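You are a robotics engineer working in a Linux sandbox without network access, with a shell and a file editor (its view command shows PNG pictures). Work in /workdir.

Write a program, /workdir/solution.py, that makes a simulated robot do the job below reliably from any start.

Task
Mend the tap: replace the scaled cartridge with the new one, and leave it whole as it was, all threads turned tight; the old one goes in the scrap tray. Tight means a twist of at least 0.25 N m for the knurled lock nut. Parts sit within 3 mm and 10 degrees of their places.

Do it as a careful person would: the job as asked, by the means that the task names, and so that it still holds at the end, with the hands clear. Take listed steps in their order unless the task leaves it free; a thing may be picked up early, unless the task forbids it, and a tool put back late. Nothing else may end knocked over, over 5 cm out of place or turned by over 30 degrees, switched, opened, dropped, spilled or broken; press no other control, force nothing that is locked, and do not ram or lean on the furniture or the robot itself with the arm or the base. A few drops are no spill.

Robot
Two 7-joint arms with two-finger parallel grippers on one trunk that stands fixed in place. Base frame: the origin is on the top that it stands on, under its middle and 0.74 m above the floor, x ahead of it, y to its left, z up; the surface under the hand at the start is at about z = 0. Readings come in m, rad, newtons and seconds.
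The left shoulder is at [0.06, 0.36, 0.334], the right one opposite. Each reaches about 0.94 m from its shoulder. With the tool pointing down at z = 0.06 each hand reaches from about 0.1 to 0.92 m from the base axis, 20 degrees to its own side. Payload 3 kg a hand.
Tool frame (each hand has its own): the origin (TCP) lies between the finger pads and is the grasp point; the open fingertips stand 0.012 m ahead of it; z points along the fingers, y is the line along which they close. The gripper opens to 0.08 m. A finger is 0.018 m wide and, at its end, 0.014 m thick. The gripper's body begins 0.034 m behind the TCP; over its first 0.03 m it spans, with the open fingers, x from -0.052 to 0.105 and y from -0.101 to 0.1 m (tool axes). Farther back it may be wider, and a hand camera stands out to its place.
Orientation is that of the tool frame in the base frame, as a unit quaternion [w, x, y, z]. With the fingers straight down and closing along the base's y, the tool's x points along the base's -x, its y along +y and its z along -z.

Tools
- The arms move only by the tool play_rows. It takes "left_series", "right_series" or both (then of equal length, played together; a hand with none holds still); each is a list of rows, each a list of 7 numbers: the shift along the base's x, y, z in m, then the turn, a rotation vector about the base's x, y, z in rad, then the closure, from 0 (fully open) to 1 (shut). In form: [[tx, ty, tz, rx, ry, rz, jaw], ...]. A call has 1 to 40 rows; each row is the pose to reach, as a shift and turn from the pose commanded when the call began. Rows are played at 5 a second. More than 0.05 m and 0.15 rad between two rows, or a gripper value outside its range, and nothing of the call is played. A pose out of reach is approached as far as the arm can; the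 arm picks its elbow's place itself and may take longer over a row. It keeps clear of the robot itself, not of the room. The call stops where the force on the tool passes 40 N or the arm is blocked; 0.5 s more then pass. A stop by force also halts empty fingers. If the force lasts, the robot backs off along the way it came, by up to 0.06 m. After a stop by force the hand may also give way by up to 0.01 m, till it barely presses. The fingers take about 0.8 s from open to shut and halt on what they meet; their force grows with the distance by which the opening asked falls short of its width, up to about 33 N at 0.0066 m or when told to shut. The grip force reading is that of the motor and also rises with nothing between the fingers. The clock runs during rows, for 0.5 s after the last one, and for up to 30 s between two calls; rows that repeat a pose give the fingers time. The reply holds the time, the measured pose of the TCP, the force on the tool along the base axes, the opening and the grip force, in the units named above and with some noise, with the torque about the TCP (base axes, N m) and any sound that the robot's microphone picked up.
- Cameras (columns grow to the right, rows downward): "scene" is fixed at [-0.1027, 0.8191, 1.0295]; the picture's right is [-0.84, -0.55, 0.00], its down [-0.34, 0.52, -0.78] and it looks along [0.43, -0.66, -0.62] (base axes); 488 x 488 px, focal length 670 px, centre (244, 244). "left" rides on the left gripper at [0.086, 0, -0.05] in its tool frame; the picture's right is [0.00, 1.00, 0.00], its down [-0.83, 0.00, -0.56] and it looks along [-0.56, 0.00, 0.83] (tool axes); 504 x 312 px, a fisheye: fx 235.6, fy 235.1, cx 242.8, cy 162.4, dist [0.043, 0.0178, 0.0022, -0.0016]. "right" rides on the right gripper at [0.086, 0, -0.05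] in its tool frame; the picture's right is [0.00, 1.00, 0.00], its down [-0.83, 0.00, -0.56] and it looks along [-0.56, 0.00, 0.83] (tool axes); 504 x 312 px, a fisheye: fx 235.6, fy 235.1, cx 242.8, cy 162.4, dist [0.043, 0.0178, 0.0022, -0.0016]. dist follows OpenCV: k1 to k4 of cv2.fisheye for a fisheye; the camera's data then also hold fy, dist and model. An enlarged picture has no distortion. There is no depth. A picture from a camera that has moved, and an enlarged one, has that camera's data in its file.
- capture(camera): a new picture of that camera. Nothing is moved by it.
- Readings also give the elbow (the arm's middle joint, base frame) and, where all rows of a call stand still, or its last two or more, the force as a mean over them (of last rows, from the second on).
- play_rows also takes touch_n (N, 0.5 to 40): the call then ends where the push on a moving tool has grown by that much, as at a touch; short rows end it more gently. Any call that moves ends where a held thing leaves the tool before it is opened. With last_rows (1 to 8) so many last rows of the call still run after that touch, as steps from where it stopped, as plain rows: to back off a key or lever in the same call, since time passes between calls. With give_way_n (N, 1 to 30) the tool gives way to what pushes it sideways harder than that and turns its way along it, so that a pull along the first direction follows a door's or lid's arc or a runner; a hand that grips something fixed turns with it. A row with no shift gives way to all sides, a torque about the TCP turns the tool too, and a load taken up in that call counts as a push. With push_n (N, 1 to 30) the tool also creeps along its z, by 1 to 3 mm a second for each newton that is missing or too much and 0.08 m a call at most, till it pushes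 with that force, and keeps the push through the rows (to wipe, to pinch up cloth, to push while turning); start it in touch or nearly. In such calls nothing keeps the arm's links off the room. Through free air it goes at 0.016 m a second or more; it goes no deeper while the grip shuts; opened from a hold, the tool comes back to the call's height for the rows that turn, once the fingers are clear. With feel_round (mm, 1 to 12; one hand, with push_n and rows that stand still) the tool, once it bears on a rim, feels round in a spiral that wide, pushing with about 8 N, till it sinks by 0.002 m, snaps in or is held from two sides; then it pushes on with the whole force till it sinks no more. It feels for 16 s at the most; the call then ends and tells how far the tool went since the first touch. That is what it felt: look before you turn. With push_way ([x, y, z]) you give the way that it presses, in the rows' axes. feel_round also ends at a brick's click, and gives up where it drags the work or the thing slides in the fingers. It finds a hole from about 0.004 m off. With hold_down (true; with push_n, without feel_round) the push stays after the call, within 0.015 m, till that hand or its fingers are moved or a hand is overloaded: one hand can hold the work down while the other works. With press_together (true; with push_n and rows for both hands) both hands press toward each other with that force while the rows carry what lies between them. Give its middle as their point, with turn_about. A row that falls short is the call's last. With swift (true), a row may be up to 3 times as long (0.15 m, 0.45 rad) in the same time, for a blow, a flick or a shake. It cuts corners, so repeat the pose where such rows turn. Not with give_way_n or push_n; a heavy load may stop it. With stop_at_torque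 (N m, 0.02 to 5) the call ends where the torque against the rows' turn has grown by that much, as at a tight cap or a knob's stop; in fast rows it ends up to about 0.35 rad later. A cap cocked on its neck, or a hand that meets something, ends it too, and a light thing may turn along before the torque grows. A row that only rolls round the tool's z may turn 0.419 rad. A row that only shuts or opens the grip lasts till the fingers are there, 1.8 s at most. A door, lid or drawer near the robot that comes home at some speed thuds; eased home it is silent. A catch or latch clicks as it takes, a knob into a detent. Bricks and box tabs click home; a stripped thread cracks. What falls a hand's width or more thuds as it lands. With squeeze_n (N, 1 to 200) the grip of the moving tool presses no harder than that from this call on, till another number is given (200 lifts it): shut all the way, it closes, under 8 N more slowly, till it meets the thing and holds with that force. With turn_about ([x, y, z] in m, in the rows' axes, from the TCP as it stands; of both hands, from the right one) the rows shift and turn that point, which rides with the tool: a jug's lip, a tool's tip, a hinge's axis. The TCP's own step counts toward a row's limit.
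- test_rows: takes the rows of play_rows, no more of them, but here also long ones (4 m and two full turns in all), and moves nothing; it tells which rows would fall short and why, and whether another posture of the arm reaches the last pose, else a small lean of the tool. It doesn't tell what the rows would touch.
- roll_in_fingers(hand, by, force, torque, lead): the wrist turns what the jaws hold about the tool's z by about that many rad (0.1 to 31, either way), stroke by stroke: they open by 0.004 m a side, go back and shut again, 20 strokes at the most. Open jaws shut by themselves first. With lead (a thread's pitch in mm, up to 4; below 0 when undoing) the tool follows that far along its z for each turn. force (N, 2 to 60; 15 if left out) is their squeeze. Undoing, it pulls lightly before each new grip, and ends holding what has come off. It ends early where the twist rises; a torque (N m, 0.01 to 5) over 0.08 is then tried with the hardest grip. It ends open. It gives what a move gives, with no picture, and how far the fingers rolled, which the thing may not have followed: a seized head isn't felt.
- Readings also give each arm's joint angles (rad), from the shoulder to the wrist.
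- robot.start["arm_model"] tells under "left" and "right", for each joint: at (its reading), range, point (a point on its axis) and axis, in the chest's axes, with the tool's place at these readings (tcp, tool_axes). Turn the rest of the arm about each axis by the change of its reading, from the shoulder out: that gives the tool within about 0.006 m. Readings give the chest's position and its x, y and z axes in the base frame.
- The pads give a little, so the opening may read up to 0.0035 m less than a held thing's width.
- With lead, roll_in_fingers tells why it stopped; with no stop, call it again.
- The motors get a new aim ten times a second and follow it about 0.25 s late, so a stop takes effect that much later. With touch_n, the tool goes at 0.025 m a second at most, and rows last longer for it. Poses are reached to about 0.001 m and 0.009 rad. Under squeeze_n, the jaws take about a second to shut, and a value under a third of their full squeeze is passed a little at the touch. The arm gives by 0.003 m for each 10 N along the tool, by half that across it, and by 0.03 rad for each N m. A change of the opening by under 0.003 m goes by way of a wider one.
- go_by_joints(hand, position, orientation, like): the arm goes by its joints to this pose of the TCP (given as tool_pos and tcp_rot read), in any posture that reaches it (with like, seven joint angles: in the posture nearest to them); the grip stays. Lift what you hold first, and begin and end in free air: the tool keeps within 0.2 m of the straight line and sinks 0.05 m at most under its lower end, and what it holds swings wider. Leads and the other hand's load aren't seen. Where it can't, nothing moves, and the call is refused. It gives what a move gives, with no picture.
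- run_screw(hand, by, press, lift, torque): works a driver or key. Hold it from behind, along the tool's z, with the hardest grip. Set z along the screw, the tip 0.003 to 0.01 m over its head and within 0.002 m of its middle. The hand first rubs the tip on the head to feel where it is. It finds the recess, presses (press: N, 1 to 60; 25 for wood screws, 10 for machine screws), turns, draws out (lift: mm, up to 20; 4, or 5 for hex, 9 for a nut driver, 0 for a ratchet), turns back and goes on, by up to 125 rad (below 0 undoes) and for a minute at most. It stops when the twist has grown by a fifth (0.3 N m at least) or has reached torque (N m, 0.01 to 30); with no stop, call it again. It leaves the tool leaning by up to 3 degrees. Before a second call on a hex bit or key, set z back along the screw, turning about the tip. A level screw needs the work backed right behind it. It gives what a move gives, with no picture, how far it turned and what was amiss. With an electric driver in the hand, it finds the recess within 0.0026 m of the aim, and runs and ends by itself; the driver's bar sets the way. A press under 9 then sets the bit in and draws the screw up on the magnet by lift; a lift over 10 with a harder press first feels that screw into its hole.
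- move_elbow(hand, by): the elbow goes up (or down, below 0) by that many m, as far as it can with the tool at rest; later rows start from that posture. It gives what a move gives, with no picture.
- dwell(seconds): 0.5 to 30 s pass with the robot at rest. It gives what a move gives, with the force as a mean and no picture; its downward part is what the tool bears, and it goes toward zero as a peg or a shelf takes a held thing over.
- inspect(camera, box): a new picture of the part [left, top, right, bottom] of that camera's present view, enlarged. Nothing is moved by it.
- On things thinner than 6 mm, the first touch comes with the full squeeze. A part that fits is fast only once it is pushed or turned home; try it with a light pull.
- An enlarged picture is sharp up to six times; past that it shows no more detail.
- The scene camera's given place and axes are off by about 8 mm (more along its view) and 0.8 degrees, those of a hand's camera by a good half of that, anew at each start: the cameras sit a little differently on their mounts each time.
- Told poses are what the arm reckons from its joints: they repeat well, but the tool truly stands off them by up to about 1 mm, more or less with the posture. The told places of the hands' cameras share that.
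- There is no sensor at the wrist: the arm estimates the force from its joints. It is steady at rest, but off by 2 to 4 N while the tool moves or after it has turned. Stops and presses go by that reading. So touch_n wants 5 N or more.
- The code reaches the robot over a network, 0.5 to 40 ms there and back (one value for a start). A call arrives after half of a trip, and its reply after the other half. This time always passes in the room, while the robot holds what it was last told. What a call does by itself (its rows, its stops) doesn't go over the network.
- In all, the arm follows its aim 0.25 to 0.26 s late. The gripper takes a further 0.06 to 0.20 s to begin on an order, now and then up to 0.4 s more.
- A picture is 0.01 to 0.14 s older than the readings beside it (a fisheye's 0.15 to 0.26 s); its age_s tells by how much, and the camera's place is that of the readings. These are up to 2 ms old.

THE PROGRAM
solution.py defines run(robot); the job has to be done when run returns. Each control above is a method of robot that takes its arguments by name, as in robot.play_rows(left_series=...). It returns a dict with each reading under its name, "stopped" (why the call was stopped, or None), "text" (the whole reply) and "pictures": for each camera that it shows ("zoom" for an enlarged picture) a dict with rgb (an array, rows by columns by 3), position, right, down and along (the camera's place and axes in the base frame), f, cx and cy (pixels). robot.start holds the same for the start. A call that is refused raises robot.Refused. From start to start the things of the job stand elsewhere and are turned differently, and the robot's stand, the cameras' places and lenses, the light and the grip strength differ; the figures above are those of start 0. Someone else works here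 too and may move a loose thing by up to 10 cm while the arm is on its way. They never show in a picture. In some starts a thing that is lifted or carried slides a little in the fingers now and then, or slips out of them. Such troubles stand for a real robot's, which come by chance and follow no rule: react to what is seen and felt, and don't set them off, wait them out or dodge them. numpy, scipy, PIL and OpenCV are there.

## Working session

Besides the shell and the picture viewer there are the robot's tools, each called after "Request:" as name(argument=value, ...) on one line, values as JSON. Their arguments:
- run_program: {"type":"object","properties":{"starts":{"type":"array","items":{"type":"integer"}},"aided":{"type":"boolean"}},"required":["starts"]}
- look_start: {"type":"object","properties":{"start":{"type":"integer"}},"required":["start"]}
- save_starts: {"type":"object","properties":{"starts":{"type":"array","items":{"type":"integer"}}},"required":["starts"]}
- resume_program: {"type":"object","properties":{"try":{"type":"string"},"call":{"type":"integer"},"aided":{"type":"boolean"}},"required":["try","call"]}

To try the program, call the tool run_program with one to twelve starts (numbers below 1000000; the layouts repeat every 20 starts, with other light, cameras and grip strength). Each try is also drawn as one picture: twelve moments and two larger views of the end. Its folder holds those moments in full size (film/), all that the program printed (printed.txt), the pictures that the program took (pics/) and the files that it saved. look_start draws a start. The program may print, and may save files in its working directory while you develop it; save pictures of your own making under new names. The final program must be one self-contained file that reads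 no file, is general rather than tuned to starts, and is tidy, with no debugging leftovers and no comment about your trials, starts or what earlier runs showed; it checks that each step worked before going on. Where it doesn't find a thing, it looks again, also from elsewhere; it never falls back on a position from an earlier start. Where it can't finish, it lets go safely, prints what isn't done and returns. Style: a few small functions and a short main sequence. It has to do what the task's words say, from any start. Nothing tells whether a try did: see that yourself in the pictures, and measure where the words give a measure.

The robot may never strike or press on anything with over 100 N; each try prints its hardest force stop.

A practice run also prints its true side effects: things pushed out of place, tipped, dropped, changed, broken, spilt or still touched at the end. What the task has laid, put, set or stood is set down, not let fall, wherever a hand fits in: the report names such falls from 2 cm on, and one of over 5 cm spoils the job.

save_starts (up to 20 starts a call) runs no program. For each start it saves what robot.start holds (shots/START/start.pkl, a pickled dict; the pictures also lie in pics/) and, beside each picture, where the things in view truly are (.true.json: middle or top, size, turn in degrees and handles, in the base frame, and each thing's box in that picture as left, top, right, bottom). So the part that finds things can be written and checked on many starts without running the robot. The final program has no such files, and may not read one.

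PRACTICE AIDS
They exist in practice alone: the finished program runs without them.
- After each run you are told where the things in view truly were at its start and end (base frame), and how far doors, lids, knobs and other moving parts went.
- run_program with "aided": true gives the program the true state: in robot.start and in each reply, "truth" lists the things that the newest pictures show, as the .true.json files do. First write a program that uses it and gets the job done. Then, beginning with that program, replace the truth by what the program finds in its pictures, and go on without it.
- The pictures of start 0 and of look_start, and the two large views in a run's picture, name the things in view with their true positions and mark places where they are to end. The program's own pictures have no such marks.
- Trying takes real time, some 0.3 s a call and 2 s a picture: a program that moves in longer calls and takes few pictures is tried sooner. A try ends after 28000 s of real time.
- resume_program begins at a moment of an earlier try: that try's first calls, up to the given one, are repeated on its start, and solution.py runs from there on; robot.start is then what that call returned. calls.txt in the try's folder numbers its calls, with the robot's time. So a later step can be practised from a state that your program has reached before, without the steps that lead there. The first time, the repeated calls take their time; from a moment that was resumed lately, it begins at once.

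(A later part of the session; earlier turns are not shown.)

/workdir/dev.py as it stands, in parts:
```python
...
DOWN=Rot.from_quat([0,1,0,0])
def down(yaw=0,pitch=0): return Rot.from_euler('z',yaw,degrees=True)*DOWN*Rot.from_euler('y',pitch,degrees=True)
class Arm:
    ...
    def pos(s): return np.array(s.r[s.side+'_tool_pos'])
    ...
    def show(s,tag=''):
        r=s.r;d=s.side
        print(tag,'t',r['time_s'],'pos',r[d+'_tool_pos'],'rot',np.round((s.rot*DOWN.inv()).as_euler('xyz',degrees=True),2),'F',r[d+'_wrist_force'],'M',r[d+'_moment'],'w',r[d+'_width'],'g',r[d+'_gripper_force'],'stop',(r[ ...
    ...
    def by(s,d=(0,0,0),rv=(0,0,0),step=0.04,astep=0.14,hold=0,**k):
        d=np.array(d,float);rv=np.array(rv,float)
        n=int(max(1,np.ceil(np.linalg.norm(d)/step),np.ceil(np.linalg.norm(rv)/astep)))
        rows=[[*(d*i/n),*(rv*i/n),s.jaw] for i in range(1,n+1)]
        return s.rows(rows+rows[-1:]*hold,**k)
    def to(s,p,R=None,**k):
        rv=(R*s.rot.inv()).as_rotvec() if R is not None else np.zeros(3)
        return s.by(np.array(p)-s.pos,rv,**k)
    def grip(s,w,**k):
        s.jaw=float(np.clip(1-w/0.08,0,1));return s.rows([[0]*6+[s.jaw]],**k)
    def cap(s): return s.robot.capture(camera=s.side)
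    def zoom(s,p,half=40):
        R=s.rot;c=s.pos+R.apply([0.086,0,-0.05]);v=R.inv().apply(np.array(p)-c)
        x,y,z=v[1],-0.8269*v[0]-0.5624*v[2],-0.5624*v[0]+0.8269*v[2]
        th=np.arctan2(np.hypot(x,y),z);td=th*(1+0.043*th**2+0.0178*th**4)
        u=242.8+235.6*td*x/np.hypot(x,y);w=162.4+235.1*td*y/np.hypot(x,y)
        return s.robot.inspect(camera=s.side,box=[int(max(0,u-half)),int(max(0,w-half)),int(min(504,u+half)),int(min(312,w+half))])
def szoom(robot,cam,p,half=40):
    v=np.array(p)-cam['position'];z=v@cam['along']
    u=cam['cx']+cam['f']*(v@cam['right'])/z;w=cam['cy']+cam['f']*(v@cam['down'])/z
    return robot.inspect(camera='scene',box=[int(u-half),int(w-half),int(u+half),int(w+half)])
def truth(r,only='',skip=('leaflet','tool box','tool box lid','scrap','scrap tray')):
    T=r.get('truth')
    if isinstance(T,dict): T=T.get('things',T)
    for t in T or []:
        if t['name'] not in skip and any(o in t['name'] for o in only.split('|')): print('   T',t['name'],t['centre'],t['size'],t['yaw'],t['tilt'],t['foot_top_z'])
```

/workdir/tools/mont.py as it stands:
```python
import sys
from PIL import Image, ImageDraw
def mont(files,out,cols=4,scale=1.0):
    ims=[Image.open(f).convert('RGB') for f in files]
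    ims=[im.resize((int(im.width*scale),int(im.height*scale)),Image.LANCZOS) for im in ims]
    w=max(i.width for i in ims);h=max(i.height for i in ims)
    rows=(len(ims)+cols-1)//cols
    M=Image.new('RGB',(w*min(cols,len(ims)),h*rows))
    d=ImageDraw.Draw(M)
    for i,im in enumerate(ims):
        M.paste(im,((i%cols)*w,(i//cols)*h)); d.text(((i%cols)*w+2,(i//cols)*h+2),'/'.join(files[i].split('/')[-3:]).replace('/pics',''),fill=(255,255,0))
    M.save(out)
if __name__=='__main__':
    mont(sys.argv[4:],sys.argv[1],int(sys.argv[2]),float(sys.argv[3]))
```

Request:
resume_program(try="005_start1", call=56, aided=true)

```text
start 1: the program ran to its end; ended at 239 s after 42 calls; force stops 2, the hardest at 40 N; side effects: none; picture: runs/006_start1/film.png
truly, at the start (base frame, m): new cartridge middle [0.449, 0.026, 0.037], turned -134.0 degrees; tap lever middle [0.349, 0.15, 0.14], turned -90.0 degrees; dome cover middle [0.375, 0.15, 0.1], turned -90.0 degrees; scrap top [0.284, -0.076, 0.004], turned 127.0 degrees; leaflet middle [0.622, 0.068, 0.133], turned -96.0 degrees; tool box lid middle [0.664, 0.67, 0.167], turned to -0.0 degrees (shut 0.0, open 105.0); scrap tray middle [0.284, -0.076, 0.015], turned 127.0 degrees
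truly, at the end (base frame, m): new cartridge middle [0.449, 0.026, 0.037], turned -134.0 degrees; thrust ring middle [0.375, 0.15, 0.102], turned -90.0 degrees; heat limit ring middle [0.34, 0.311, 0.005], turned -90.0 degrees; stem adapter middle [0.26, 0.199, 0.011], turned -90.0 degrees; tap lever middle [0.195, 0.1, 0.012], turned -90.0 degrees; knurled lock nut middle [0.375, 0.15, 0.098], turned 93.0 degrees; dome cover middle [0.42, 0.311, 0.026], turned -90.0 degrees; scaled cartridge middle [0.374, 0.15, 0.103], turned -90.0 degrees; scrap top [0.284, -0.076, 0.004], turned 127.0 degrees; leaflet middle [0.622, 0.068, 0.133], turned -96.0 degrees; scrap tray middle [0.284, -0.076, 0.015], turned 127.0 degrees; tool box lid middle [0.664, 0.67, 0.167], turned to -0.0 degrees (shut 0.0, open 105.0)
truly, parts that move: tool box lid turns from 0 (shut) to 105 (open) degrees: -0 at the start, -0 to -0 on the way, -0 at the end
 'strokes: 3'] ['stopped', 'text', 'stops so far', 'fingers rolled', 'strokes', 'truth', 'pictures']
   T knurled lock nut [0.375, 0.15, 0.095] [0.044, 0.044, 0.033] -90.0 0 [0.078, 0.111]
roll t 134.4 pos [0.376, 0.149, 0.1118] rot [   1.26   -1.04 -179.44] F [-0.8, 2.8, 1.4] M [0.07, 0.71, 0.04] w 0.0667 g 0.1 stop 
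['stops so far: 2, the hardest at 40 N', 'fingers rolled: -3.142', 'strokes: 3'] ['stopped', 'text', 'stops so far', 'fingers rolled', 'strokes', 'truth', 'pictures']
   T knurled lock nut [0.375, 0.15, 0.096] [0.044, 0.044, 0.033] 90.0 0 [0.079, 0.112]
roll t 154.9 pos [0.3751, 0.15, 0.113] rot [   1.83   -0.93 -179.44] F [-1.7, 3.3, 1.3] M [0.2, 0.58, 0.13] w 0.0667 g 0.0 stop 
['stops so far: 2, the hardest at 40 N', 'fingers rolled: -3.142', 'strokes: 3'] ['stopped', 'text', 'stops so far', 'fingers rolled', 'strokes', 'truth', 'pictures']
   T knurled lock nut [0.375, 0.15, 0.096] [0.044, 0.044, 0.033] -90.0 0 [0.08, 0.113]
roll t 175.3 pos [0.375, 0.15, 0.114] rot [   2.17   -0.93 -179.56] F [-1.9, 2.9, 1.4] M [0.02, 0.62, 0.13] w 0.0669 g 0.0 stop 
['stops so far: 2, the hardest at 40 N', 'fingers rolled: -3.142', 'strokes: 3'] ['stopped', 'text', 'stops so far', 'fingers rolled', 'strokes', 'truth', 'pictures']
   T knurled lock nut [0.375, 0.15, 0.097] [0.044, 0.044, 0.033] 90.0 0 [0.08, 0.114]
roll t 195.8 pos [0.375, 0.1503, 0.1152] rot [   2.17   -1.05 -179.1 ] F [-1.8, 3.2, 0.4] M [0.13, 0.56, 0.14] w 0.0669 g 0.2 stop 
['stops so far: 2, the hardest at 40 N', 'fingers rolled: -3.142', 'strokes: 3'] ['stopped', 'text', 'stops so far', 'fingers rolled', 'strokes', 'truth', 'pictures']
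   T knurled lock nut [0.375, 0.15, 0.098] [0.044, 0.044, 0.033] -90.0 0 [0.081, 0.114]
roll t 216.9 pos [0.3749, 0.1503, 0.1172] rot [   2.29   -0.6  -178.87] F [-2.0, 3.1, 1.7] M [0.03, 0.54, 0.14] w 0.0667 g 0.1 stop 
['stops so far: 2, the hardest at 40 N', 'fingers rolled: -3.142', 'strokes: 3'] ['stopped', 'text', 'stops so far', 'fingers rolled', 'strokes', 'truth', 'pictures']
   T knurled lock nut [0.375, 0.15, 0.098] [0.044, 0.044, 0.033] 91.0 0 [0.081, 0.114]
roll t 239.1 pos [0.3764, 0.1503, 0.1197] rot [   2.29   -0.58 -179.67] F [-0.9, 2.5, 1.2] M [0.12, 0.68, 0.01] w 0.0664 g 0.2 stop 
['stops so far: 2, the hardest at 40 N', 'fingers rolled: -3.142', 'strokes: 3'] ['stopped', 'text', 'stops so far', 'fingers rolled', 'strokes', 'truth', 'pictures']
   T knurled lock nut [0.375, 0.15, 0.098] [0.044, 0.044, 0.033] 93.0 0 [0.081, 0.114]
```

```bash
cd /workdir; head -17 runs/006_start1/printed.txt; grep -n roll runs/006_start1/calls.txt | head -1;tail -2 runs/006_start1/calls.txt; F=($(ls runs/006_start1/pics/*zoom.png | tail -n 12)); python3 tools/mont.py /tmp/m.png 3 0.8 ${F[@]:0:5} ${F[11]}
```

```text
parked t 57.4 pos [0.4203, 0.3104, 0.0366] rot [0. 0. 0.] F [1.6, 0.3, 2.2] M [-0.08, 0.33, -0.04] w 0.0506 g 32.1 stop stopped in row 7 (right hand): the force on the tool changed by as much as was asked; the 
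   T heat limit ring [0.375, 0.15, 0.114] [0.031, 0.029, 0.009] -90.0 0 [0.11, 0.119]
   T knurled lock nut [0.375, 0.15, 0.093] [0.044, 0.044, 0.033] -90.0 0 [0.077, 0.11]
grip t 65.7 pos [0.3756, 0.1491, 0.1232] rot [0.   0.11 0.  ] F [0.6, 1.1, 1.3] M [-0.06, -0.01, 0.1] w 0.0301 g 32.2 stop 
 t 66.4 pos [0.3754, 0.1494, 0.1255] rot [0.   0.11 0.  ] F [0.7, 1.0, 0.4] M [-0.06, 0.0, 0.05] w 0.0301 g 32.0 stop 
 t 67.1 pos [0.3753, 0.1492, 0.1279] rot [0.   0.11 0.  ] F [1.8, 0.8, 0.7] M [0.0, 0.15, 0.06] w 0.0301 g 32.0 stop 
 t 67.9 pos [0.3756, 0.1491, 0.1298] rot [0.   0.11 0.  ] F [1.8, 0.6, 0.5] M [-0.02, 0.14, 0.08] w 0.0301 g 32.0 stop 
parked t 75.2 pos [0.3405, 0.3108, 0.0135] rot [0.23 0.23 0.  ] F [2.0, -0.8, -0.1] M [0.19, 0.13, 0.24] w 0.0301 g 31.9 stop stopped in row 8 (right hand): the force on the tool changed by as much as was asked; the 
   T thrust ring [0.375, 0.15, 0.102] [0.03, 0.029, 0.008] -90.0 0 [0.098, 0.106]
   T knurled lock nut [0.375, 0.15, 0.093] [0.044, 0.044, 0.033] -90.0 0 [0.077, 0.11]
grip t 83.6 pos [0.3753, 0.1499, 0.1081] rot [ 0.34 -0.    0.11] F [1.8, -0.2, 0.6] M [0.31, 0.14, 0.13] w 0.0438 g 32.4 stop 
roll t 94.1 pos [0.3748, 0.15, 0.1091] rot [ 5.7000e-01 -1.1000e-01  1.7988e+02] F [-2.5, 2.1, 0.6] M [0.25, 0.49, 0.06] w 0.0667 g 0.1 stop 
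['stops so far: 2, the hardest at 40 N', 'fingers rolled: -3.142', 'strokes: 2'] ['stopped', 'text', 'stops so far', 'fingers rolled', 'strokes', 'truth', 'pictures']
   T knurled lock nut [0.375, 0.15, 0.094] [0.044, 0.044, 0.033] 90.0 0 [0.077, 0.111]
roll t 114.3 pos [0.3744, 0.1499, 0.11] rot [   0.34   -0.34 -179.77] F [-2.2, 1.8, 1.7] M [0.18, 0.59, 0.1] w 0.0667 g 0.0 stop 
['stops so far: 2, the hardest at 40 N', 'fingers rolled: -3.142', 'strokes: 3'] ['stopped', 'text', 'stops so far', 'fingers rolled', 'strokes', 'truth', 'pictures']
   T knurled lock nut [0.375, 0.15, 0.095] [0.044, 0.044, 0.033] -90.0 0 [0.078, 0.111]
83:83 94.1 s roll_in_fingers
97 239.1 s roll_in_fingers
98 239.1 s inspect
```

View /tmp/m.png

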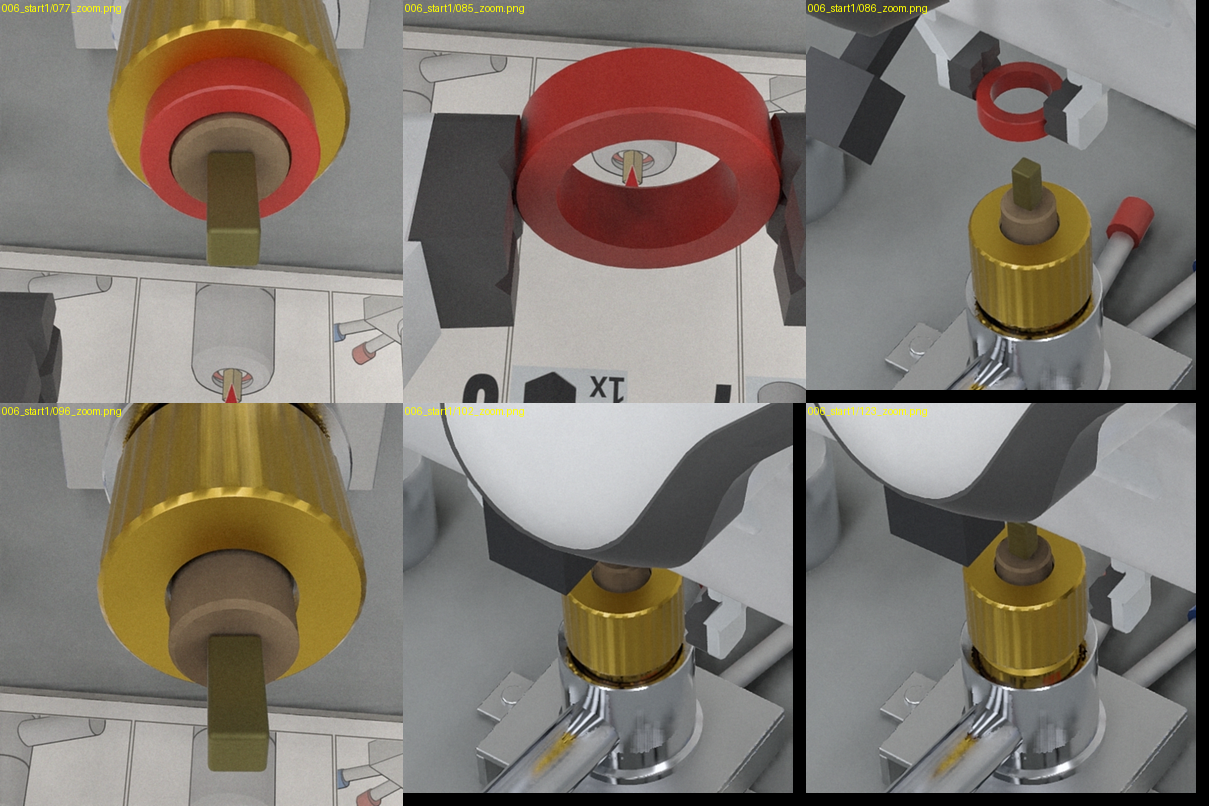

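```bash
cd /workdir; cat >> dev.py <<'E'
def extra(r): print([l for l in r['text'].split('\n') if not l.startswith(('left_','chest','right_','time_s','stops so','right joints'))])
np.set_printoptions(suppress=True,linewidth=200)
E
cat > solution.py <<'E'
import sys,os
sys.path.insert(0,'/workdir')
from dev import *
tap=np.array([0.375,0.15,0])
def park(a,xy,z,w):
    a.to([*xy,0.2]);a.to([*xy,z+0.01],down(0));a.to([*xy,z-0.005],touch_n=6,step=0.002);a.show('parked')
    a.grip(w);a.to([*xy,0.2]);
def pull(a,z,w,n=3):
    a.jaw=1-w/0.08
    a.to(tap+[0,0,0.2],down(0));a.to(tap+[0,0,z+0.04],down(0));truth(a.zoom(tap+[0,0,z-0.01],60),'thrust|nut|scaled');a.to(tap+[0,0,z],down(0),step=0.01);a.grip(0);a.show('grip')
    for i in range(n):
        a.by([0,0,0.002]);a.show()
        if a.r['right_wrist_force'][2]<-12: return False
    return True
def run(robot):
    cam=pickle.load(open('/workdir/shots/1/start.pkl','rb'))['pictures']['scene']
    a=Arm(robot,'right')
    a.by([0,0,0.06],[0,0,1.5])
    if not pull(a,0.11,0.07):return
    a.to(tap+[0,0,0.2],step=0.01);a.zoom(a.pos-[0,0,0.012],70);szoom(robot,cam,tap+[0,0,0.1])
    park(a,[0.27,0.31],0.029,0.07)
    if not pull(a,0.1112,0.05):return
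    a.to(tap+[0,0,0.2],step=0.01);a.zoom(a.pos-[0,0,0.008],50);szoom(robot,cam,tap+[0,0,0.1])
    park(a,[0.27,0.40],0.0135,0.05)
    if not pull(a,0.117,0.05):return
    a.to(tap+[0,0,0.2],step=0.01);a.zoom(a.pos-[0,0,0.02],80);szoom(robot,cam,tap+[0,0,0.08],25)
    park(a,[0.284,-0.076],0.055,0.05)
    a.to(tap+[0.086,0,0.2]);a.to(tap+[0.07,0,0.15]);a.zoom(tap+[0,0,0.08],50)
    a.to(tap+[0.0,0,0.12]);a.zoom(tap+[0,0,0.08],55)
E
```

```text
(no output)
```

Request:
resume_program(try="006_start1", call=97, aided=true)

```text
start 1: the program crashed; ended at 252 s after 15 calls; force stops 0; side effects: none; picture: runs/007_start1/film.png
truly, at the start (base frame, m): new cartridge middle [0.449, 0.026, 0.037], turned -134.0 degrees; tap lever middle [0.349, 0.15, 0.14], turned -90.0 degrees; dome cover middle [0.375, 0.15, 0.1], turned -90.0 degrees; scrap top [0.284, -0.076, 0.004], turned 127.0 degrees; leaflet middle [0.622, 0.068, 0.133], turned -96.0 degrees; tool box lid middle [0.664, 0.67, 0.167], turned to -0.0 degrees (shut 0.0, open 105.0); scrap tray middle [0.284, -0.076, 0.015], turned 127.0 degrees
truly, at the end (base frame, m): new cartridge middle [0.449, 0.026, 0.037], turned -134.0 degrees; thrust ring middle [0.375, 0.15, 0.102], turned -90.0 degrees; heat limit ring middle [0.34, 0.311, 0.005], turned -90.0 degrees; stem adapter middle [0.26, 0.199, 0.011], turned -90.0 degrees; tap lever middle [0.195, 0.1, 0.012], turned -90.0 degrees; knurled lock nut middle [0.375, 0.15, 0.098], turned 93.0 degrees; dome cover middle [0.42, 0.311, 0.026], turned -90.0 degrees; scaled cartridge middle [0.374, 0.15, 0.103], turned -90.0 degrees; scrap top [0.284, -0.076, 0.004], turned 127.0 degrees; tool box lid middle [0.664, 0.67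, 0.167], turned to -0.0 degrees (shut 0.0, open 105.0); scrap tray middle [0.284, -0.076, 0.015], turned 127.0 degrees; leaflet middle [0.622, 0.068, 0.133], turned -96.0 degrees
truly, parts that move: tool box lid turns from 0 (shut) to 105 (open) degrees: -0 at the start, -0 to -0 on the way, -0 at the end
   T thrust ring [0.375, 0.15, 0.102] [0.03, 0.029, 0.008] -90.0 0 [0.098, 0.106]
   T knurled lock nut [0.375, 0.15, 0.098] [0.044, 0.044, 0.033] 93.0 0 [0.081, 0.114]
   T scaled cartridge [0.374, 0.15, 0.103] [0.03, 0.033, 0.073] -90.0 0 [0.066, 0.139]
grip t 246.7 pos [0.3762, 0.1499, 0.1886] rot [  1.26  -0.81 -49.81] F [0.5, 0.8, 0.7] M [0.22, 0.43, 0.02] w 0.0 g 22.1 stop 
 t 247.4 pos [0.376, 0.15, 0.1908] rot [  1.26  -0.81 -49.81] F [0.1, 0.6, 0.2] M [0.21, 0.38, 0.04] w 0.0 g 22.7 stop 
 t 248.2 pos [0.3759, 0.15, 0.1929] rot [  1.26  -0.81 -49.81] F [-0.2, 0.7, -0.6] M [0.15, 0.32, 0.02] w 0.0 g 22.2 stop 
 t 248.9 pos [0.3761, 0.1499, 0.1947] rot [  1.21  -0.7  -49.81] F [-0.6, 0.9, 0.0] M [0.19, 0.29, 0.1] w 0.0 g 22.4 stop 
Traceback (most recent call last):
  File "solution.py", line 21, in run
    park(a,[0.27,0.31],0.029,0.07)
    ~~~~^^^^^^^^^^^^^^^^^^^^^^^^^^
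  File "solution.py", line 6, in park
    a.to([*xy,0.2]);a.to([*xy,z+0.01],down(0));a.to([*xy,z-0.005],touch_n=6,step=0.002);a.show('parked')
                                               ~~~~^^^^^^^^^^^^^^^^^^^^^^^^^^^^^^^^^^^^
  File "/workdir/dev.py", line 27, in to
    return s.by(np.array(p)-s.pos,rv,**k)
           ~~~~^^^^^^^^^^^^^^^^^^^^^^^^^^
  File "/workdir/dev.py", line 24, in by
    return s.rows(rows+rows[-1:]*hold,**k)
           ~~~~~~^^^^^^^^^^^^^^^^^^^^^^^^^
  File "/workdir/dev.py", line 19, in rows
    s.r=s.robot.play_rows(**{s.side+'_series':[[float(x) for x in r] for r in rows]},**k);return s.r
        ~~~~~~~~~~~~~~~~~^^^^^^^^^^^^^^^^^^^^^^^^^^^^^^^^^^^^^^^^^^^^^^^^^^^^^^^^^^^^^^^^
Refused: the rows must be a list of 1 to 40 entries
```

```bash
cd /workdir; F=($(ls runs/007_start1/pics/*zoom.png | tail -n 11)); python3 tools/mont.py /tmp/m.png 4 0.9 ${F[@]}; tail -1 runs/007_start1/calls.txt
```

```text
111 252.1 s play_rows
```

View /tmp/m.png

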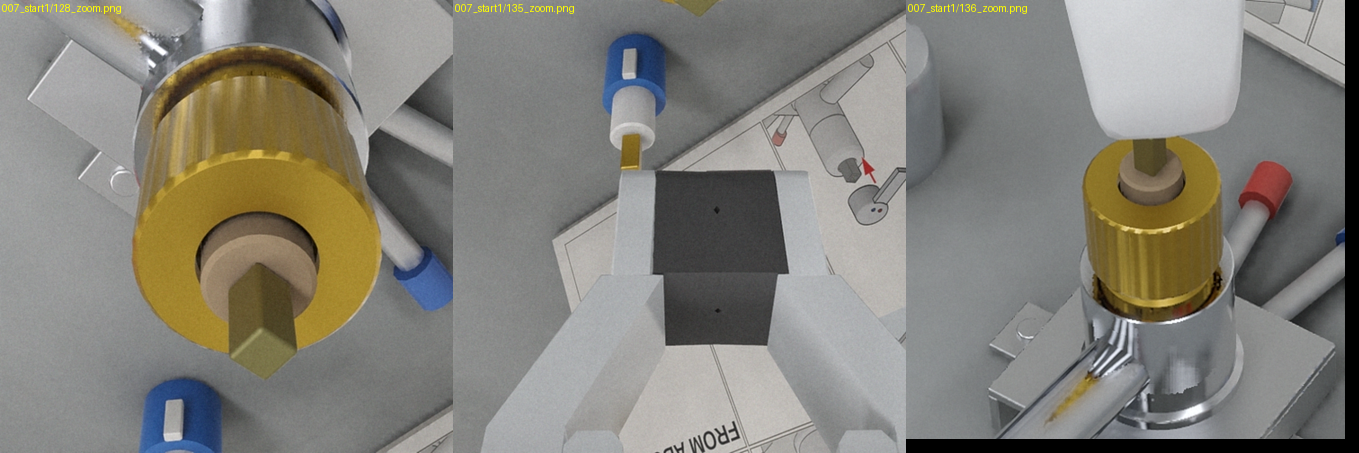

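```bash
cd /workdir; sed -i 's/\[0,0,1.5\]/[0,0,-1.5]/' solution.py
```

```text
(no output)
```

Request:
resume_program(try="006_start1", call=97, aided=true)

```text
start 1: the program ran to its end; ended at 308 s after 54 calls; force stops 0; side effects: none; picture: runs/008_start1/film.png
truly, at the start (base frame, m): new cartridge middle [0.449, 0.026, 0.037], turned -134.0 degrees; tap lever middle [0.349, 0.15, 0.14], turned -90.0 degrees; dome cover middle [0.375, 0.15, 0.1], turned -90.0 degrees; scrap top [0.284, -0.076, 0.004], turned 127.0 degrees; leaflet middle [0.622, 0.068, 0.133], turned -96.0 degrees; tool box lid middle [0.664, 0.67, 0.167], turned to -0.0 degrees (shut 0.0, open 105.0); scrap tray middle [0.284, -0.076, 0.015], turned 127.0 degrees
truly, at the end (base frame, m): new cartridge middle [0.449, 0.026, 0.037], turned -134.0 degrees; thrust ring middle [0.271, 0.4, 0.004], turned -90.0 degrees; heat limit ring middle [0.34, 0.311, 0.005], turned -90.0 degrees; stem adapter middle [0.26, 0.199, 0.011], turned -90.0 degrees; tap lever middle [0.195, 0.1, 0.012], turned -90.0 degrees; knurled lock nut middle [0.27, 0.31, 0.017], turned 93.0 degrees; dome cover middle [0.42, 0.311, 0.026], turned -90.0 degrees; scaled cartridge middle [0.282, -0.076, 0.041], turned -90.0 degrees; scrap top [0.284, -0.076, 0.004], turned 127.0 degrees; leaflet middle [0.622, 0.068, 0.133], turned -96.0 degrees; scrap tray middle [0.284, -0.076, 0.015], turned 127.0 degrees; tool box lid middle [0.664, 0.67, 0.167], turned to -0.0 degrees (shut 0.0, open 105.0)
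truly, parts that move: tool box lid turns from 0 (shut) to 105 (open) degrees: -0 at the start, -0 to -0 on the way, -0 at the end
0.2, 0.3] M [0.11, 0.18, 0.2] w 0.0438 g 32.4 stop 
 t 249.7 pos [0.3748, 0.1499, 0.1098] rot [-0.11  0.    0.11] F [1.1, -0.9, -1.3] M [0.14, 0.15, 0.21] w 0.0438 g 32.0 stop 
 t 250.5 pos [0.3749, 0.1497, 0.1136] rot [-0.11  0.    0.11] F [2.0, -0.2, -1.1] M [0.24, 0.3, 0.17] w 0.0438 g 32.3 stop 
 t 251.2 pos [0.3752, 0.1495, 0.1154] rot [-0.11  0.    0.11] F [0.7, -0.2, -1.2] M [0.19, 0.03, 0.14] w 0.0438 g 32.0 stop 
parked t 259.4 pos [0.27, 0.3102, 0.0287] rot [0.11 0.34 0.11] F [-2.6, 0.7, 0.4] M [0.0, 0.0, 0.16] w 0.0438 g 31.6 stop stopped in row 8 (right hand): the force on the tool changed by as much as was asked; the 
   T thrust ring [0.375, 0.15, 0.102] [0.03, 0.029, 0.008] -90.0 0 [0.098, 0.106]
   T knurled lock nut [0.27, 0.31, 0.017] [0.044, 0.044, 0.033] 93.0 0 [0.0, 0.033]
   T scaled cartridge [0.374, 0.15, 0.103] [0.03, 0.033, 0.073] -90.0 0 [0.066, 0.139]
grip t 269.2 pos [0.3744, 0.1503, 0.1111] rot [-0.11 -0.11  0.11] F [-1.0, 0.0, 0.9] M [0.14, 0.03, 0.02] w 0.029 g 32.0 stop 
 t 270.0 pos [0.3743, 0.1502, 0.113] rot [-0.11 -0.11  0.11] F [-0.4, -0.4, 0.1] M [0.1, 0.19, 0.06] w 0.029 g 32.1 stop 
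 t 270.7 pos [0.3741, 0.1502, 0.1153] rot [-0.11 -0.11  0.11] F [0.1, 0.4, 0.5] M [-0.01, 0.28, 0.05] w 0.029 g 31.7 stop 
 t 271.5 pos [0.3742, 0.1506, 0.1172] rot [-0.11 -0.11  0.11] F [-0.4, 0.6, 0.1] M [0.03, 0.16, 0.1] w 0.029 g 31.8 stop 
parked t 280.6 pos [0.2706, 0.401, 0.0131] rot [0.   0.23 0.11] F [0.0, 0.0, -0.7] M [-0.2, 0.19, 0.04] w 0.029 g 32.5 stop stopped in row 8 (right hand): the force on the tool changed by as much as was asked; the 
   T knurled lock nut [0.27, 0.31, 0.017] [0.044, 0.044, 0.033] 93.0 0 [0.0, 0.033]
   T scaled cartridge [0.374, 0.15, 0.103] [0.03, 0.033, 0.073] -90.0 0 [0.066, 0.139]
grip t 289.7 pos [0.3755, 0.1504, 0.1168] rot [-0.11 -0.   -0.11] F [1.1, -0.4, -1.6] M [-0.05, 0.21, 0.09] w 0.0189 g 32.0 stop 
 t 290.4 pos [0.3752, 0.1505, 0.1185] rot [-0.11 -0.   -0.11] F [1.5, 0.8, -2.2] M [-0.12, 0.22, -0.04] w 0.0189 g 31.9 stop 
 t 291.2 pos [0.3753, 0.1504, 0.1207] rot [-0.11 -0.   -0.11] F [0.6, 1.1, -2.6] M [-0.21, 0.19, -0.04] w 0.0189 g 32.7 stop 
 t 291.9 pos [0.3756, 0.1504, 0.1228] rot [-0.11 -0.   -0.11] F [2.1, 0.1, -3.0] M [0.02, 0.19, 0.02] w 0.0189 g 32.4 stop 
parked t 300.7 pos [0.284, -0.0765, 0.0548] rot [-0.11 -0.11 -0.11] F [-1.1, -1.6, 1.7] M [0.08, 0.07, -0.05] w 0.0189 g 31.6 stop stopped in row 7 (right hand): the force on the tool changed by as much as was asked; the
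```

```bash
cd /workdir; F=($(ls runs/008_start1/pics/*zoom.png | tail -n 11)); python3 tools/mont.py /tmp/m.png 4 0.9 ${F[@]}; tail -1 runs/008_start1/calls.txt
```

```text
151 308.2 s inspect
```

View /tmp/m.png

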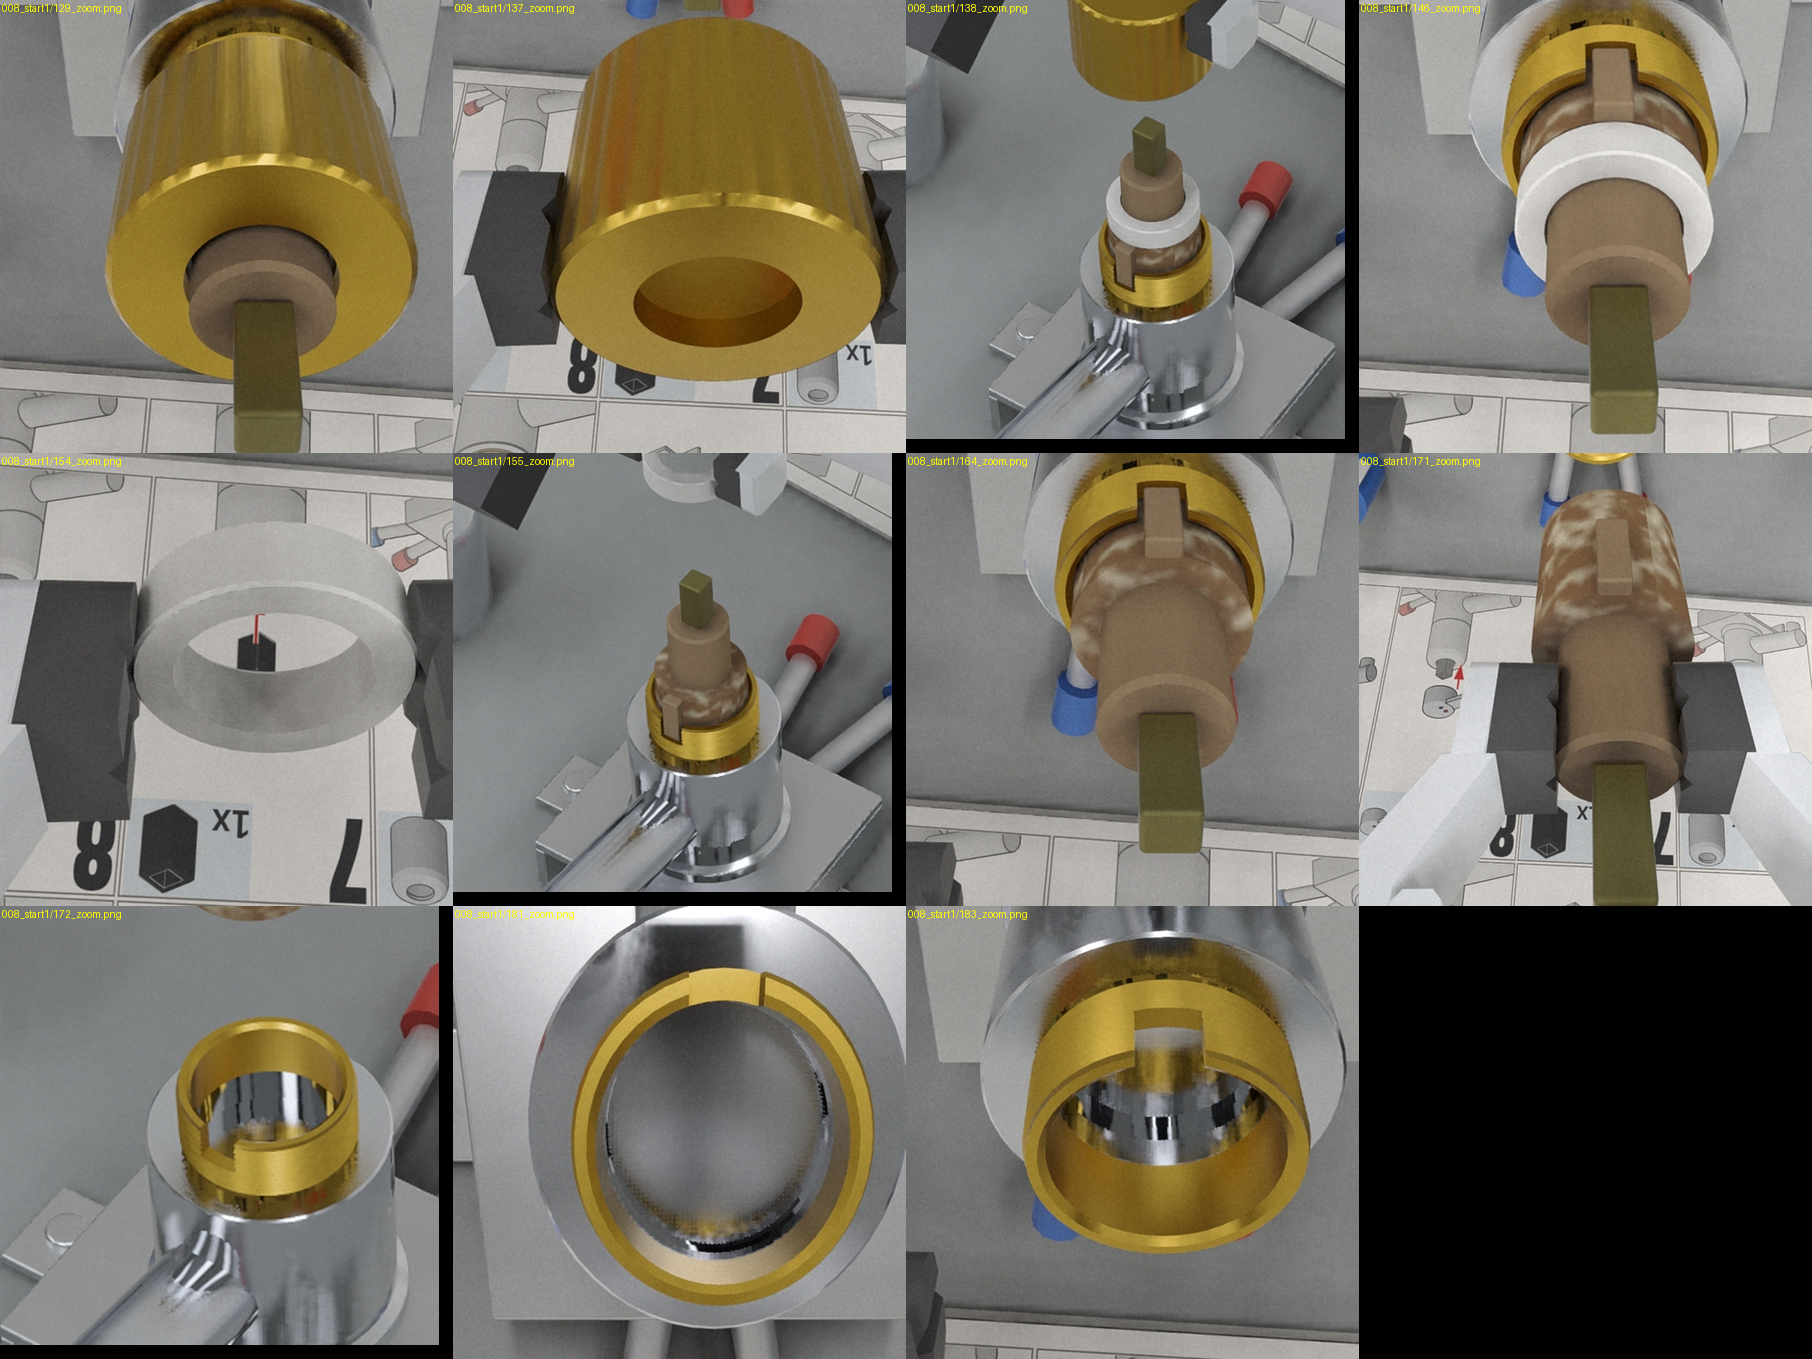

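```bash
cd /workdir
cat > solution.py <<'E'
import sys,os
sys.path.insert(0,'/workdir')
from dev import *
tap=np.array([0.375,0.15,0])
def pick(a,xy,z,w,yaw=0):
    a.jaw=1-w/0.08
    a.to([*a.pos[:2],0.2]);a.to([*xy,0.2],down(yaw));a.to([*xy,z+0.03],down(yaw));a.to([*xy,z],down(yaw),step=0.01);a.grip(0);a.show('grip');a.to([*xy,0.2])
def put(a,z,depth,w,yaw=0):
    a.to(tap+[0,0,0.2],down(yaw));a.to(tap+[0,0,z+depth+0.004],down(yaw),step=0.01);a.show('over')
    a.to(tap+[0,0,z-0.004],touch_n=8,step=0.003);a.show('put %.4f'%z);extra(a.r)
    if w: a.grip(w)
def run(robot):
    cam=pickle.load(open('/workdir/shots/1/start.pkl','rb'))['pictures']['scene']
    a=Arm(robot,'right')
    pick(a,[0.450,0.025],0.0685,0.03,-44)
    a.zoom(a.pos-[0,0,0.02],70)
    put(a,0.0685+0.066,0.021,0.03);truth(a.r,'new')
    pick(a,[0.2706,0.4],0.0133,0.05);put(a,0.0133+0.098,0.042,0.05);truth(a.cap(),'new|thrust')
    pick(a,[0.27,0.31],0.029,0.07);put(a,0.029+0.0812,0.058,0);truth(a.cap(),'nut')
    for i in range(2):
        a.r=robot.roll_in_fingers(hand='right',by=26,force=30,torque=0.6,lead=1.5);a.show('roll');extra(a.r)
        truth(a.cap(),'nut|new')
        if a.r['fingers rolled']<25:break
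E
```

```text
(no output)
```

Request:
resume_program(try="008_start1", call=150, aided=true)

```text
start 1: the program ran to its end; ended at 423 s after 34 calls; force stops 0; side effects: none; picture: runs/009_start1/film.png
truly, at the start (base frame, m): new cartridge middle [0.449, 0.026, 0.037], turned -134.0 degrees; tap lever middle [0.349, 0.15, 0.14], turned -90.0 degrees; dome cover middle [0.375, 0.15, 0.1], turned -90.0 degrees; scrap top [0.284, -0.076, 0.004], turned 127.0 degrees; leaflet middle [0.622, 0.068, 0.133], turned -96.0 degrees; tool box lid middle [0.664, 0.67, 0.167], turned to -0.0 degrees (shut 0.0, open 105.0); scrap tray middle [0.284, -0.076, 0.015], turned 127.0 degrees
truly, at the end (base frame, m): new cartridge middle [0.374, 0.15, 0.103], turned -90.0 degrees; heat limit ring middle [0.34, 0.311, 0.005], turned -90.0 degrees; stem adapter middle [0.26, 0.199, 0.011], turned -90.0 degrees; tap lever middle [0.195, 0.1, 0.012], turned -90.0 degrees; knurled lock nut middle [0.375, 0.15, 0.094], turned -155.0 degrees; dome cover middle [0.42, 0.311, 0.026], turned -90.0 degrees; scaled cartridge middle [0.282, -0.076, 0.041], turned -90.0 degrees; scrap top [0.284, -0.076, 0.004], turned 127.0 degrees; leaflet middle [0.622, 0.068, 0.133], turned -96.0 degrees; scrap tray middle [0.284, -0.076, 0.015], turned 127.0 degrees; tool box lid middle [0.664, 0.67, 0.167], turned to -0.0 degrees (shut 0.0, open 105.0)
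truly, parts that move: tool box lid turns from 0 (shut) to 105 (open) degrees: -0 at the start, -0 to -0 on the way, -0 at the end

over t 319.4 pos [0.3752, 0.1495, 0.1594] rot [ 0.11 -0.    0.23] F [1.8, 0.2, -1.0] M [-0.14, 0.33, 0.05] w 0.0073 g 32.2 stop 
put 0.1345 t 322.0 pos [0.3754, 0.1498, 0.1346] rot [ 0.11 -0.    0.23] F [-1.3, -1.2, 2.8] M [0.16, -0.14, -0.16] w 0.0073 g 31.7 stop stopped in row 10 (right hand): the force on the tool changed by as much as was asked; the
["stopped in row 10 (right hand): the force on the tool changed by as much as was asked; the commanded pose now lies on the row's line, as far along as the tool got"]
   T new cartridge [0.374, 0.15, 0.103] [0.03, 0.033, 0.073] -90.0 0 [0.066, 0.139]
grip t 330.8 pos [0.2701, 0.4, 0.0126] rot [-0.11 -0.23 -0.46] F [-1.3, -0.1, 1.3] M [-0.08, -0.04, 0.03] w 0.029 g 32.3 stop 
over t 335.9 pos [0.3747, 0.1501, 0.1568] rot [ 0.11 -0.11 -0.  ] F [-1.5, 0.0, 0.3] M [0.13, -0.26, 0.07] w 0.029 g 31.8 stop 
put 0.1113 t 340.0 pos [0.3756, 0.1502, 0.1107] rot [ 0.23 -0.11 -0.  ] F [-0.8, 0.4, 1.7] M [-0.16, 0.06, -0.18] w 0.029 g 32.3 stop stopped in row 17 (right hand): the force on the tool changed by as much as was asked; the
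["stopped in row 17 (right hand): the force on the tool changed by as much as was asked; the commanded pose now lies on the row's line, as far along as the tool got"]
   T new cartridge [0.374, 0.15, 0.103] [0.03, 0.033, 0.073] -90.0 0 [0.066, 0.139]
   T thrust ring [0.376, 0.15, 0.102] [0.03, 0.029, 0.008] -90.0 0 [0.098, 0.106]
grip t 348.6 pos [0.2704, 0.3101, 0.0284] rot [ 0.23 -0.11 -0.34] F [-0.2, -1.6, 2.4] M [0.13, 0.0, -0.16] w 0.0438 g 32.4 stop 
over t 352.9 pos [0.3745, 0.1499, 0.1722] rot [-0.34 -0.57 -0.11] F [-1.3, -1.2, -0.5] M [-0.06, 0.01, -0.21] w 0.0438 g 32.2 stop 
put 0.1102 t 358.1 pos [0.3753, 0.1498, 0.1095] rot [-0.23 -0.57 -0.11] F [1.7, -1.4, 1.5] M [0.23, 0.12, 0.0] w 0.0438 g 31.8 stop stopped in row 23 (right hand): the force on the tool changed by as much as was asked; the
["stopped in row 23 (right hand): the force on the tool changed by as much as was asked; the commanded pose now lies on the row's line, as far along as the tool got"]
   T knurled lock nut [0.375, 0.15, 0.098] [0.044, 0.044, 0.033] 93.0 0 [0.081, 0.114]
roll t 422.9 pos [0.375, 0.1492, 0.1064] rot [ -0.18  -0.54 -70.21] F [4.3, -2.0, -1.4] M [0.1, -0.01, 0.1] w 0.0667 g 0.1 stop 
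['fingers rolled: 16.93', 'strokes: 6']
   T new cartridge [0.374, 0.15, 0.103] [0.03, 0.033, 0.073] -90.0 0 [0.066, 0.139]
   T knurled lock nut [0.375, 0.15, 0.094] [0.044, 0.044, 0.033] -155.0 0 [0.077, 0.11]
```

```bash
cd /workdir; tail -2 runs/009_start1/calls.txt; cat > solution.py <<'E'
import sys,os
sys.path.insert(0,'/workdir')
from dev import *
tap=np.array([0.375,0.15,0])
def s(a,tag=''):
    n=[t for t in a.r['truth'] if 'nut' in t['name']]
    print(tag,round((a.rot*DOWN.inv()).as_euler('xyz',degrees=True)[2],1),'Mz',a.r['right_moment'][2],'F',a.r['right_wrist_force'],'nut',n[0]['yaw'] if n else None,(a.r['stopped'] or '')[:100])
def run(robot):
    a=Arm(robot,'right')
    print([l for l in robot.start['text'].split('\n') if not l.startswith('left')])
    a.cap()
    a.to(tap+[0,0,0.105],down(-140));a.to(tap+[0,0,0.105],down(120));a.show()
    a.grip(0);s(a)
    for i in range(8):
        a.by(rv=[0,0,0.02]);s(a,'undo')
    a.by(rv=[0,0,0.6]);s(a,'undo')
    a.by(rv=[0,0,-1.5],astep=0.05,stop_at_torque=0.5);s(a,'do')
    for i in range(8):
        a.by(rv=[0,0,-0.02]);s(a,'do')
        if abs(a.r['right_moment'][2])>1.1:break
    extra(a.r)
E
```

```text
183 422.9 s roll_in_fingers
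184 423.0 s capture
```

Request:
resume_program(try="009_start1", call=183, aided=true)

```text
start 1: the program ran to its end; ended at 444 s after 22 calls; force stops 0; side effects: hk lock nut is still touched; picture: runs/010_start1/film.png
truly, at the start (base frame, m): new cartridge middle [0.449, 0.026, 0.037], turned -134.0 degrees; tap lever middle [0.349, 0.15, 0.14], turned -90.0 degrees; dome cover middle [0.375, 0.15, 0.1], turned -90.0 degrees; scrap top [0.284, -0.076, 0.004], turned 127.0 degrees; leaflet middle [0.622, 0.068, 0.133], turned -96.0 degrees; tool box lid middle [0.664, 0.67, 0.167], turned to -0.0 degrees (shut 0.0, open 105.0); scrap tray middle [0.284, -0.076, 0.015], turned 127.0 degrees
truly, at the end (base frame, m): new cartridge middle [0.374, 0.15, 0.103], turned -91.0 degrees; thrust ring middle [0.376, 0.15, 0.102], turned -91.0 degrees; heat limit ring middle [0.34, 0.311, 0.005], turned -90.0 degrees; stem adapter middle [0.26, 0.199, 0.011], turned -90.0 degrees; tap lever middle [0.195, 0.1, 0.012], turned -90.0 degrees; knurled lock nut middle [0.375, 0.15, 0.094], turned -156.0 degrees; dome cover middle [0.42, 0.311, 0.026], turned -90.0 degrees; scaled cartridge middle [0.282, -0.076, 0.041], turned -90.0 degrees; scrap top [0.284, -0.076, 0.004], turned 127.0 degrees; leaflet middle [0.622, 0.068, 0.133], turned -96.0 degrees; scrap tray middle [0.284, -0.076, 0.015], turned 127.0 degrees; tool box lid middle [0.664, 0.67, 0.167], turned to -0.0 degrees (shut 0.0, open 105.0)
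truly, parts that move: tool box lid turns from 0 (shut) to 105 (open) degrees: -0 at the start, -0 to -0 on the way, -0 at the end
['time_s: 422.9', 'right_tool_pos: [0.3752, 0.1492, 0.1064]', 'right_tcp_rot: [0.002, 0.575, 0.818, -0.004]', 'right_wrist_force: [4.3, -2.0, -1.4]', 'right_mean force: [4.11, -1.5, -1.7]', 'right_moment: [0.1, -0.01, 0.1]', 'right_width: 0.0667', 'right_gripper_force: 0.1', 'right_joint angles: [1.351, 0.511, -0.337, 2.023, 0.26, 0.656, 2.07]', 'right_elbow: [0.1351, -0.1489, 0.5722]', 'chest position: [0.0001, -0.0, 0.334]', 'chest axes: [[1.0, 0.0, 0.0], [0.0, 1.0, 0.0], [0.0, 0.0, 1.0]]', 'stops so far: 2, the hardest at 40 N', 'fingers rolled: 16.93', 'strokes: 6']
 t 425.1 pos [0.3753, 0.1497, 0.1058] rot [  0.25  -0.07 -95.68] F [4.5, -1.2, -3.3] M [-0.12, -0.06, 0.08] w 0.0667 g 0.0 stop 
 -95.7 Mz 0.03 F [5.2, -1.2, -3.8] nut -155.0 
undo -94.6 Mz -0.01 F [3.0, -1.9, -3.4] nut -154.0 
undo -93.7 Mz 0.04 F [1.9, -2.8, -1.3] nut -153.0 
undo -92.4 Mz -0.02 F [2.1, -2.4, 0.6] nut -152.0 
undo -91.5 Mz 0.04 F [6.3, -0.5, -0.8] nut -151.0 
undo -90.5 Mz -0.01 F [4.0, -1.7, -0.9] nut -150.0 
undo -89.1 Mz 0.02 F [2.5, -1.5, 0.5] nut -149.0 
undo -87.7 Mz 0.11 F [2.5, -1.4, 0.1] nut -148.0 
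undo -86.8 Mz -0.01 F [2.3, -2.5, -1.8] nut -147.0 
undo -52.2 Mz 0.03 F [1.7, -2.7, 2.1] nut -112.0 
do -96.2 Mz 0.2 F [3.3, 1.3, -0.6] nut -156.0 
do -96.2 Mz 0.02 F [1.7, 1.8, -1.0] nut -156.0 
do -96.2 Mz -0.01 F [0.8, 1.9, -0.7] nut -156.0 
do -96.2 Mz -0.02 F [3.1, 2.3, -1.9] nut -156.0 
do -96.2 Mz 0.13 F [0.7, 1.6, -0.7] nut -156.0 
do -96.2 Mz -0.01 F [3.3, 1.4, -2.0] nut -156.0 
do -96.2 Mz 0.03 F [1.4, 0.3, -0.4] nut -156.0 
do -96.2 Mz 0.02 F [4.4, 1.6, -1.2] nut -156.0 
do -96.2 Mz -0.06 F [0.8, -0.2, -0.3] nut -156.0 
[]
```

```bash
cd /workdir; cat > solution.py <<'E'
import sys,os
sys.path.insert(0,'/workdir')
from dev import *
tap=np.array([0.375,0.15,0])
def s(a,tag=''):
    n=[t for t in a.r['truth'] if 'nut' in t['name']]
    print(tag,round((a.rot*DOWN.inv()).as_euler('xyz',degrees=True)[2],1),'Mz',a.r['right_moment'][2],'F',a.r['right_wrist_force'],a.pos,'nut',n[0]['yaw'] if n else None,(a.r['stopped'] or '')[:100])
def run(robot):
    a=Arm(robot,'right')
    a.cap()
    a.to(tap+[0,0,0.105],down(60));a.to(tap+[0,0,0.105],down(230));a.show()
    for i in range(8):
        a.r=robot.dwell(seconds=0.5);print(a.pos,a.r['right_moment'],end=';')
    print()
    a.grip(0);s(a)
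    for i in range(14):
        a.by(rv=[0,0,-0.3],astep=0.06,stop_at_torque=0.5);s(a,'do')
        if a.r['stopped']:break
    for i in range(8):
        a.by(rv=[0,0,-0.03]);s(a,'do')
        if abs(a.r['right_moment'][2])>1.1:break
    extra(a.r)
    for i in range(10):
        a.by(rv=[0,0,0.03]);s(a,'undo')
E
```

```text
(no output)
```

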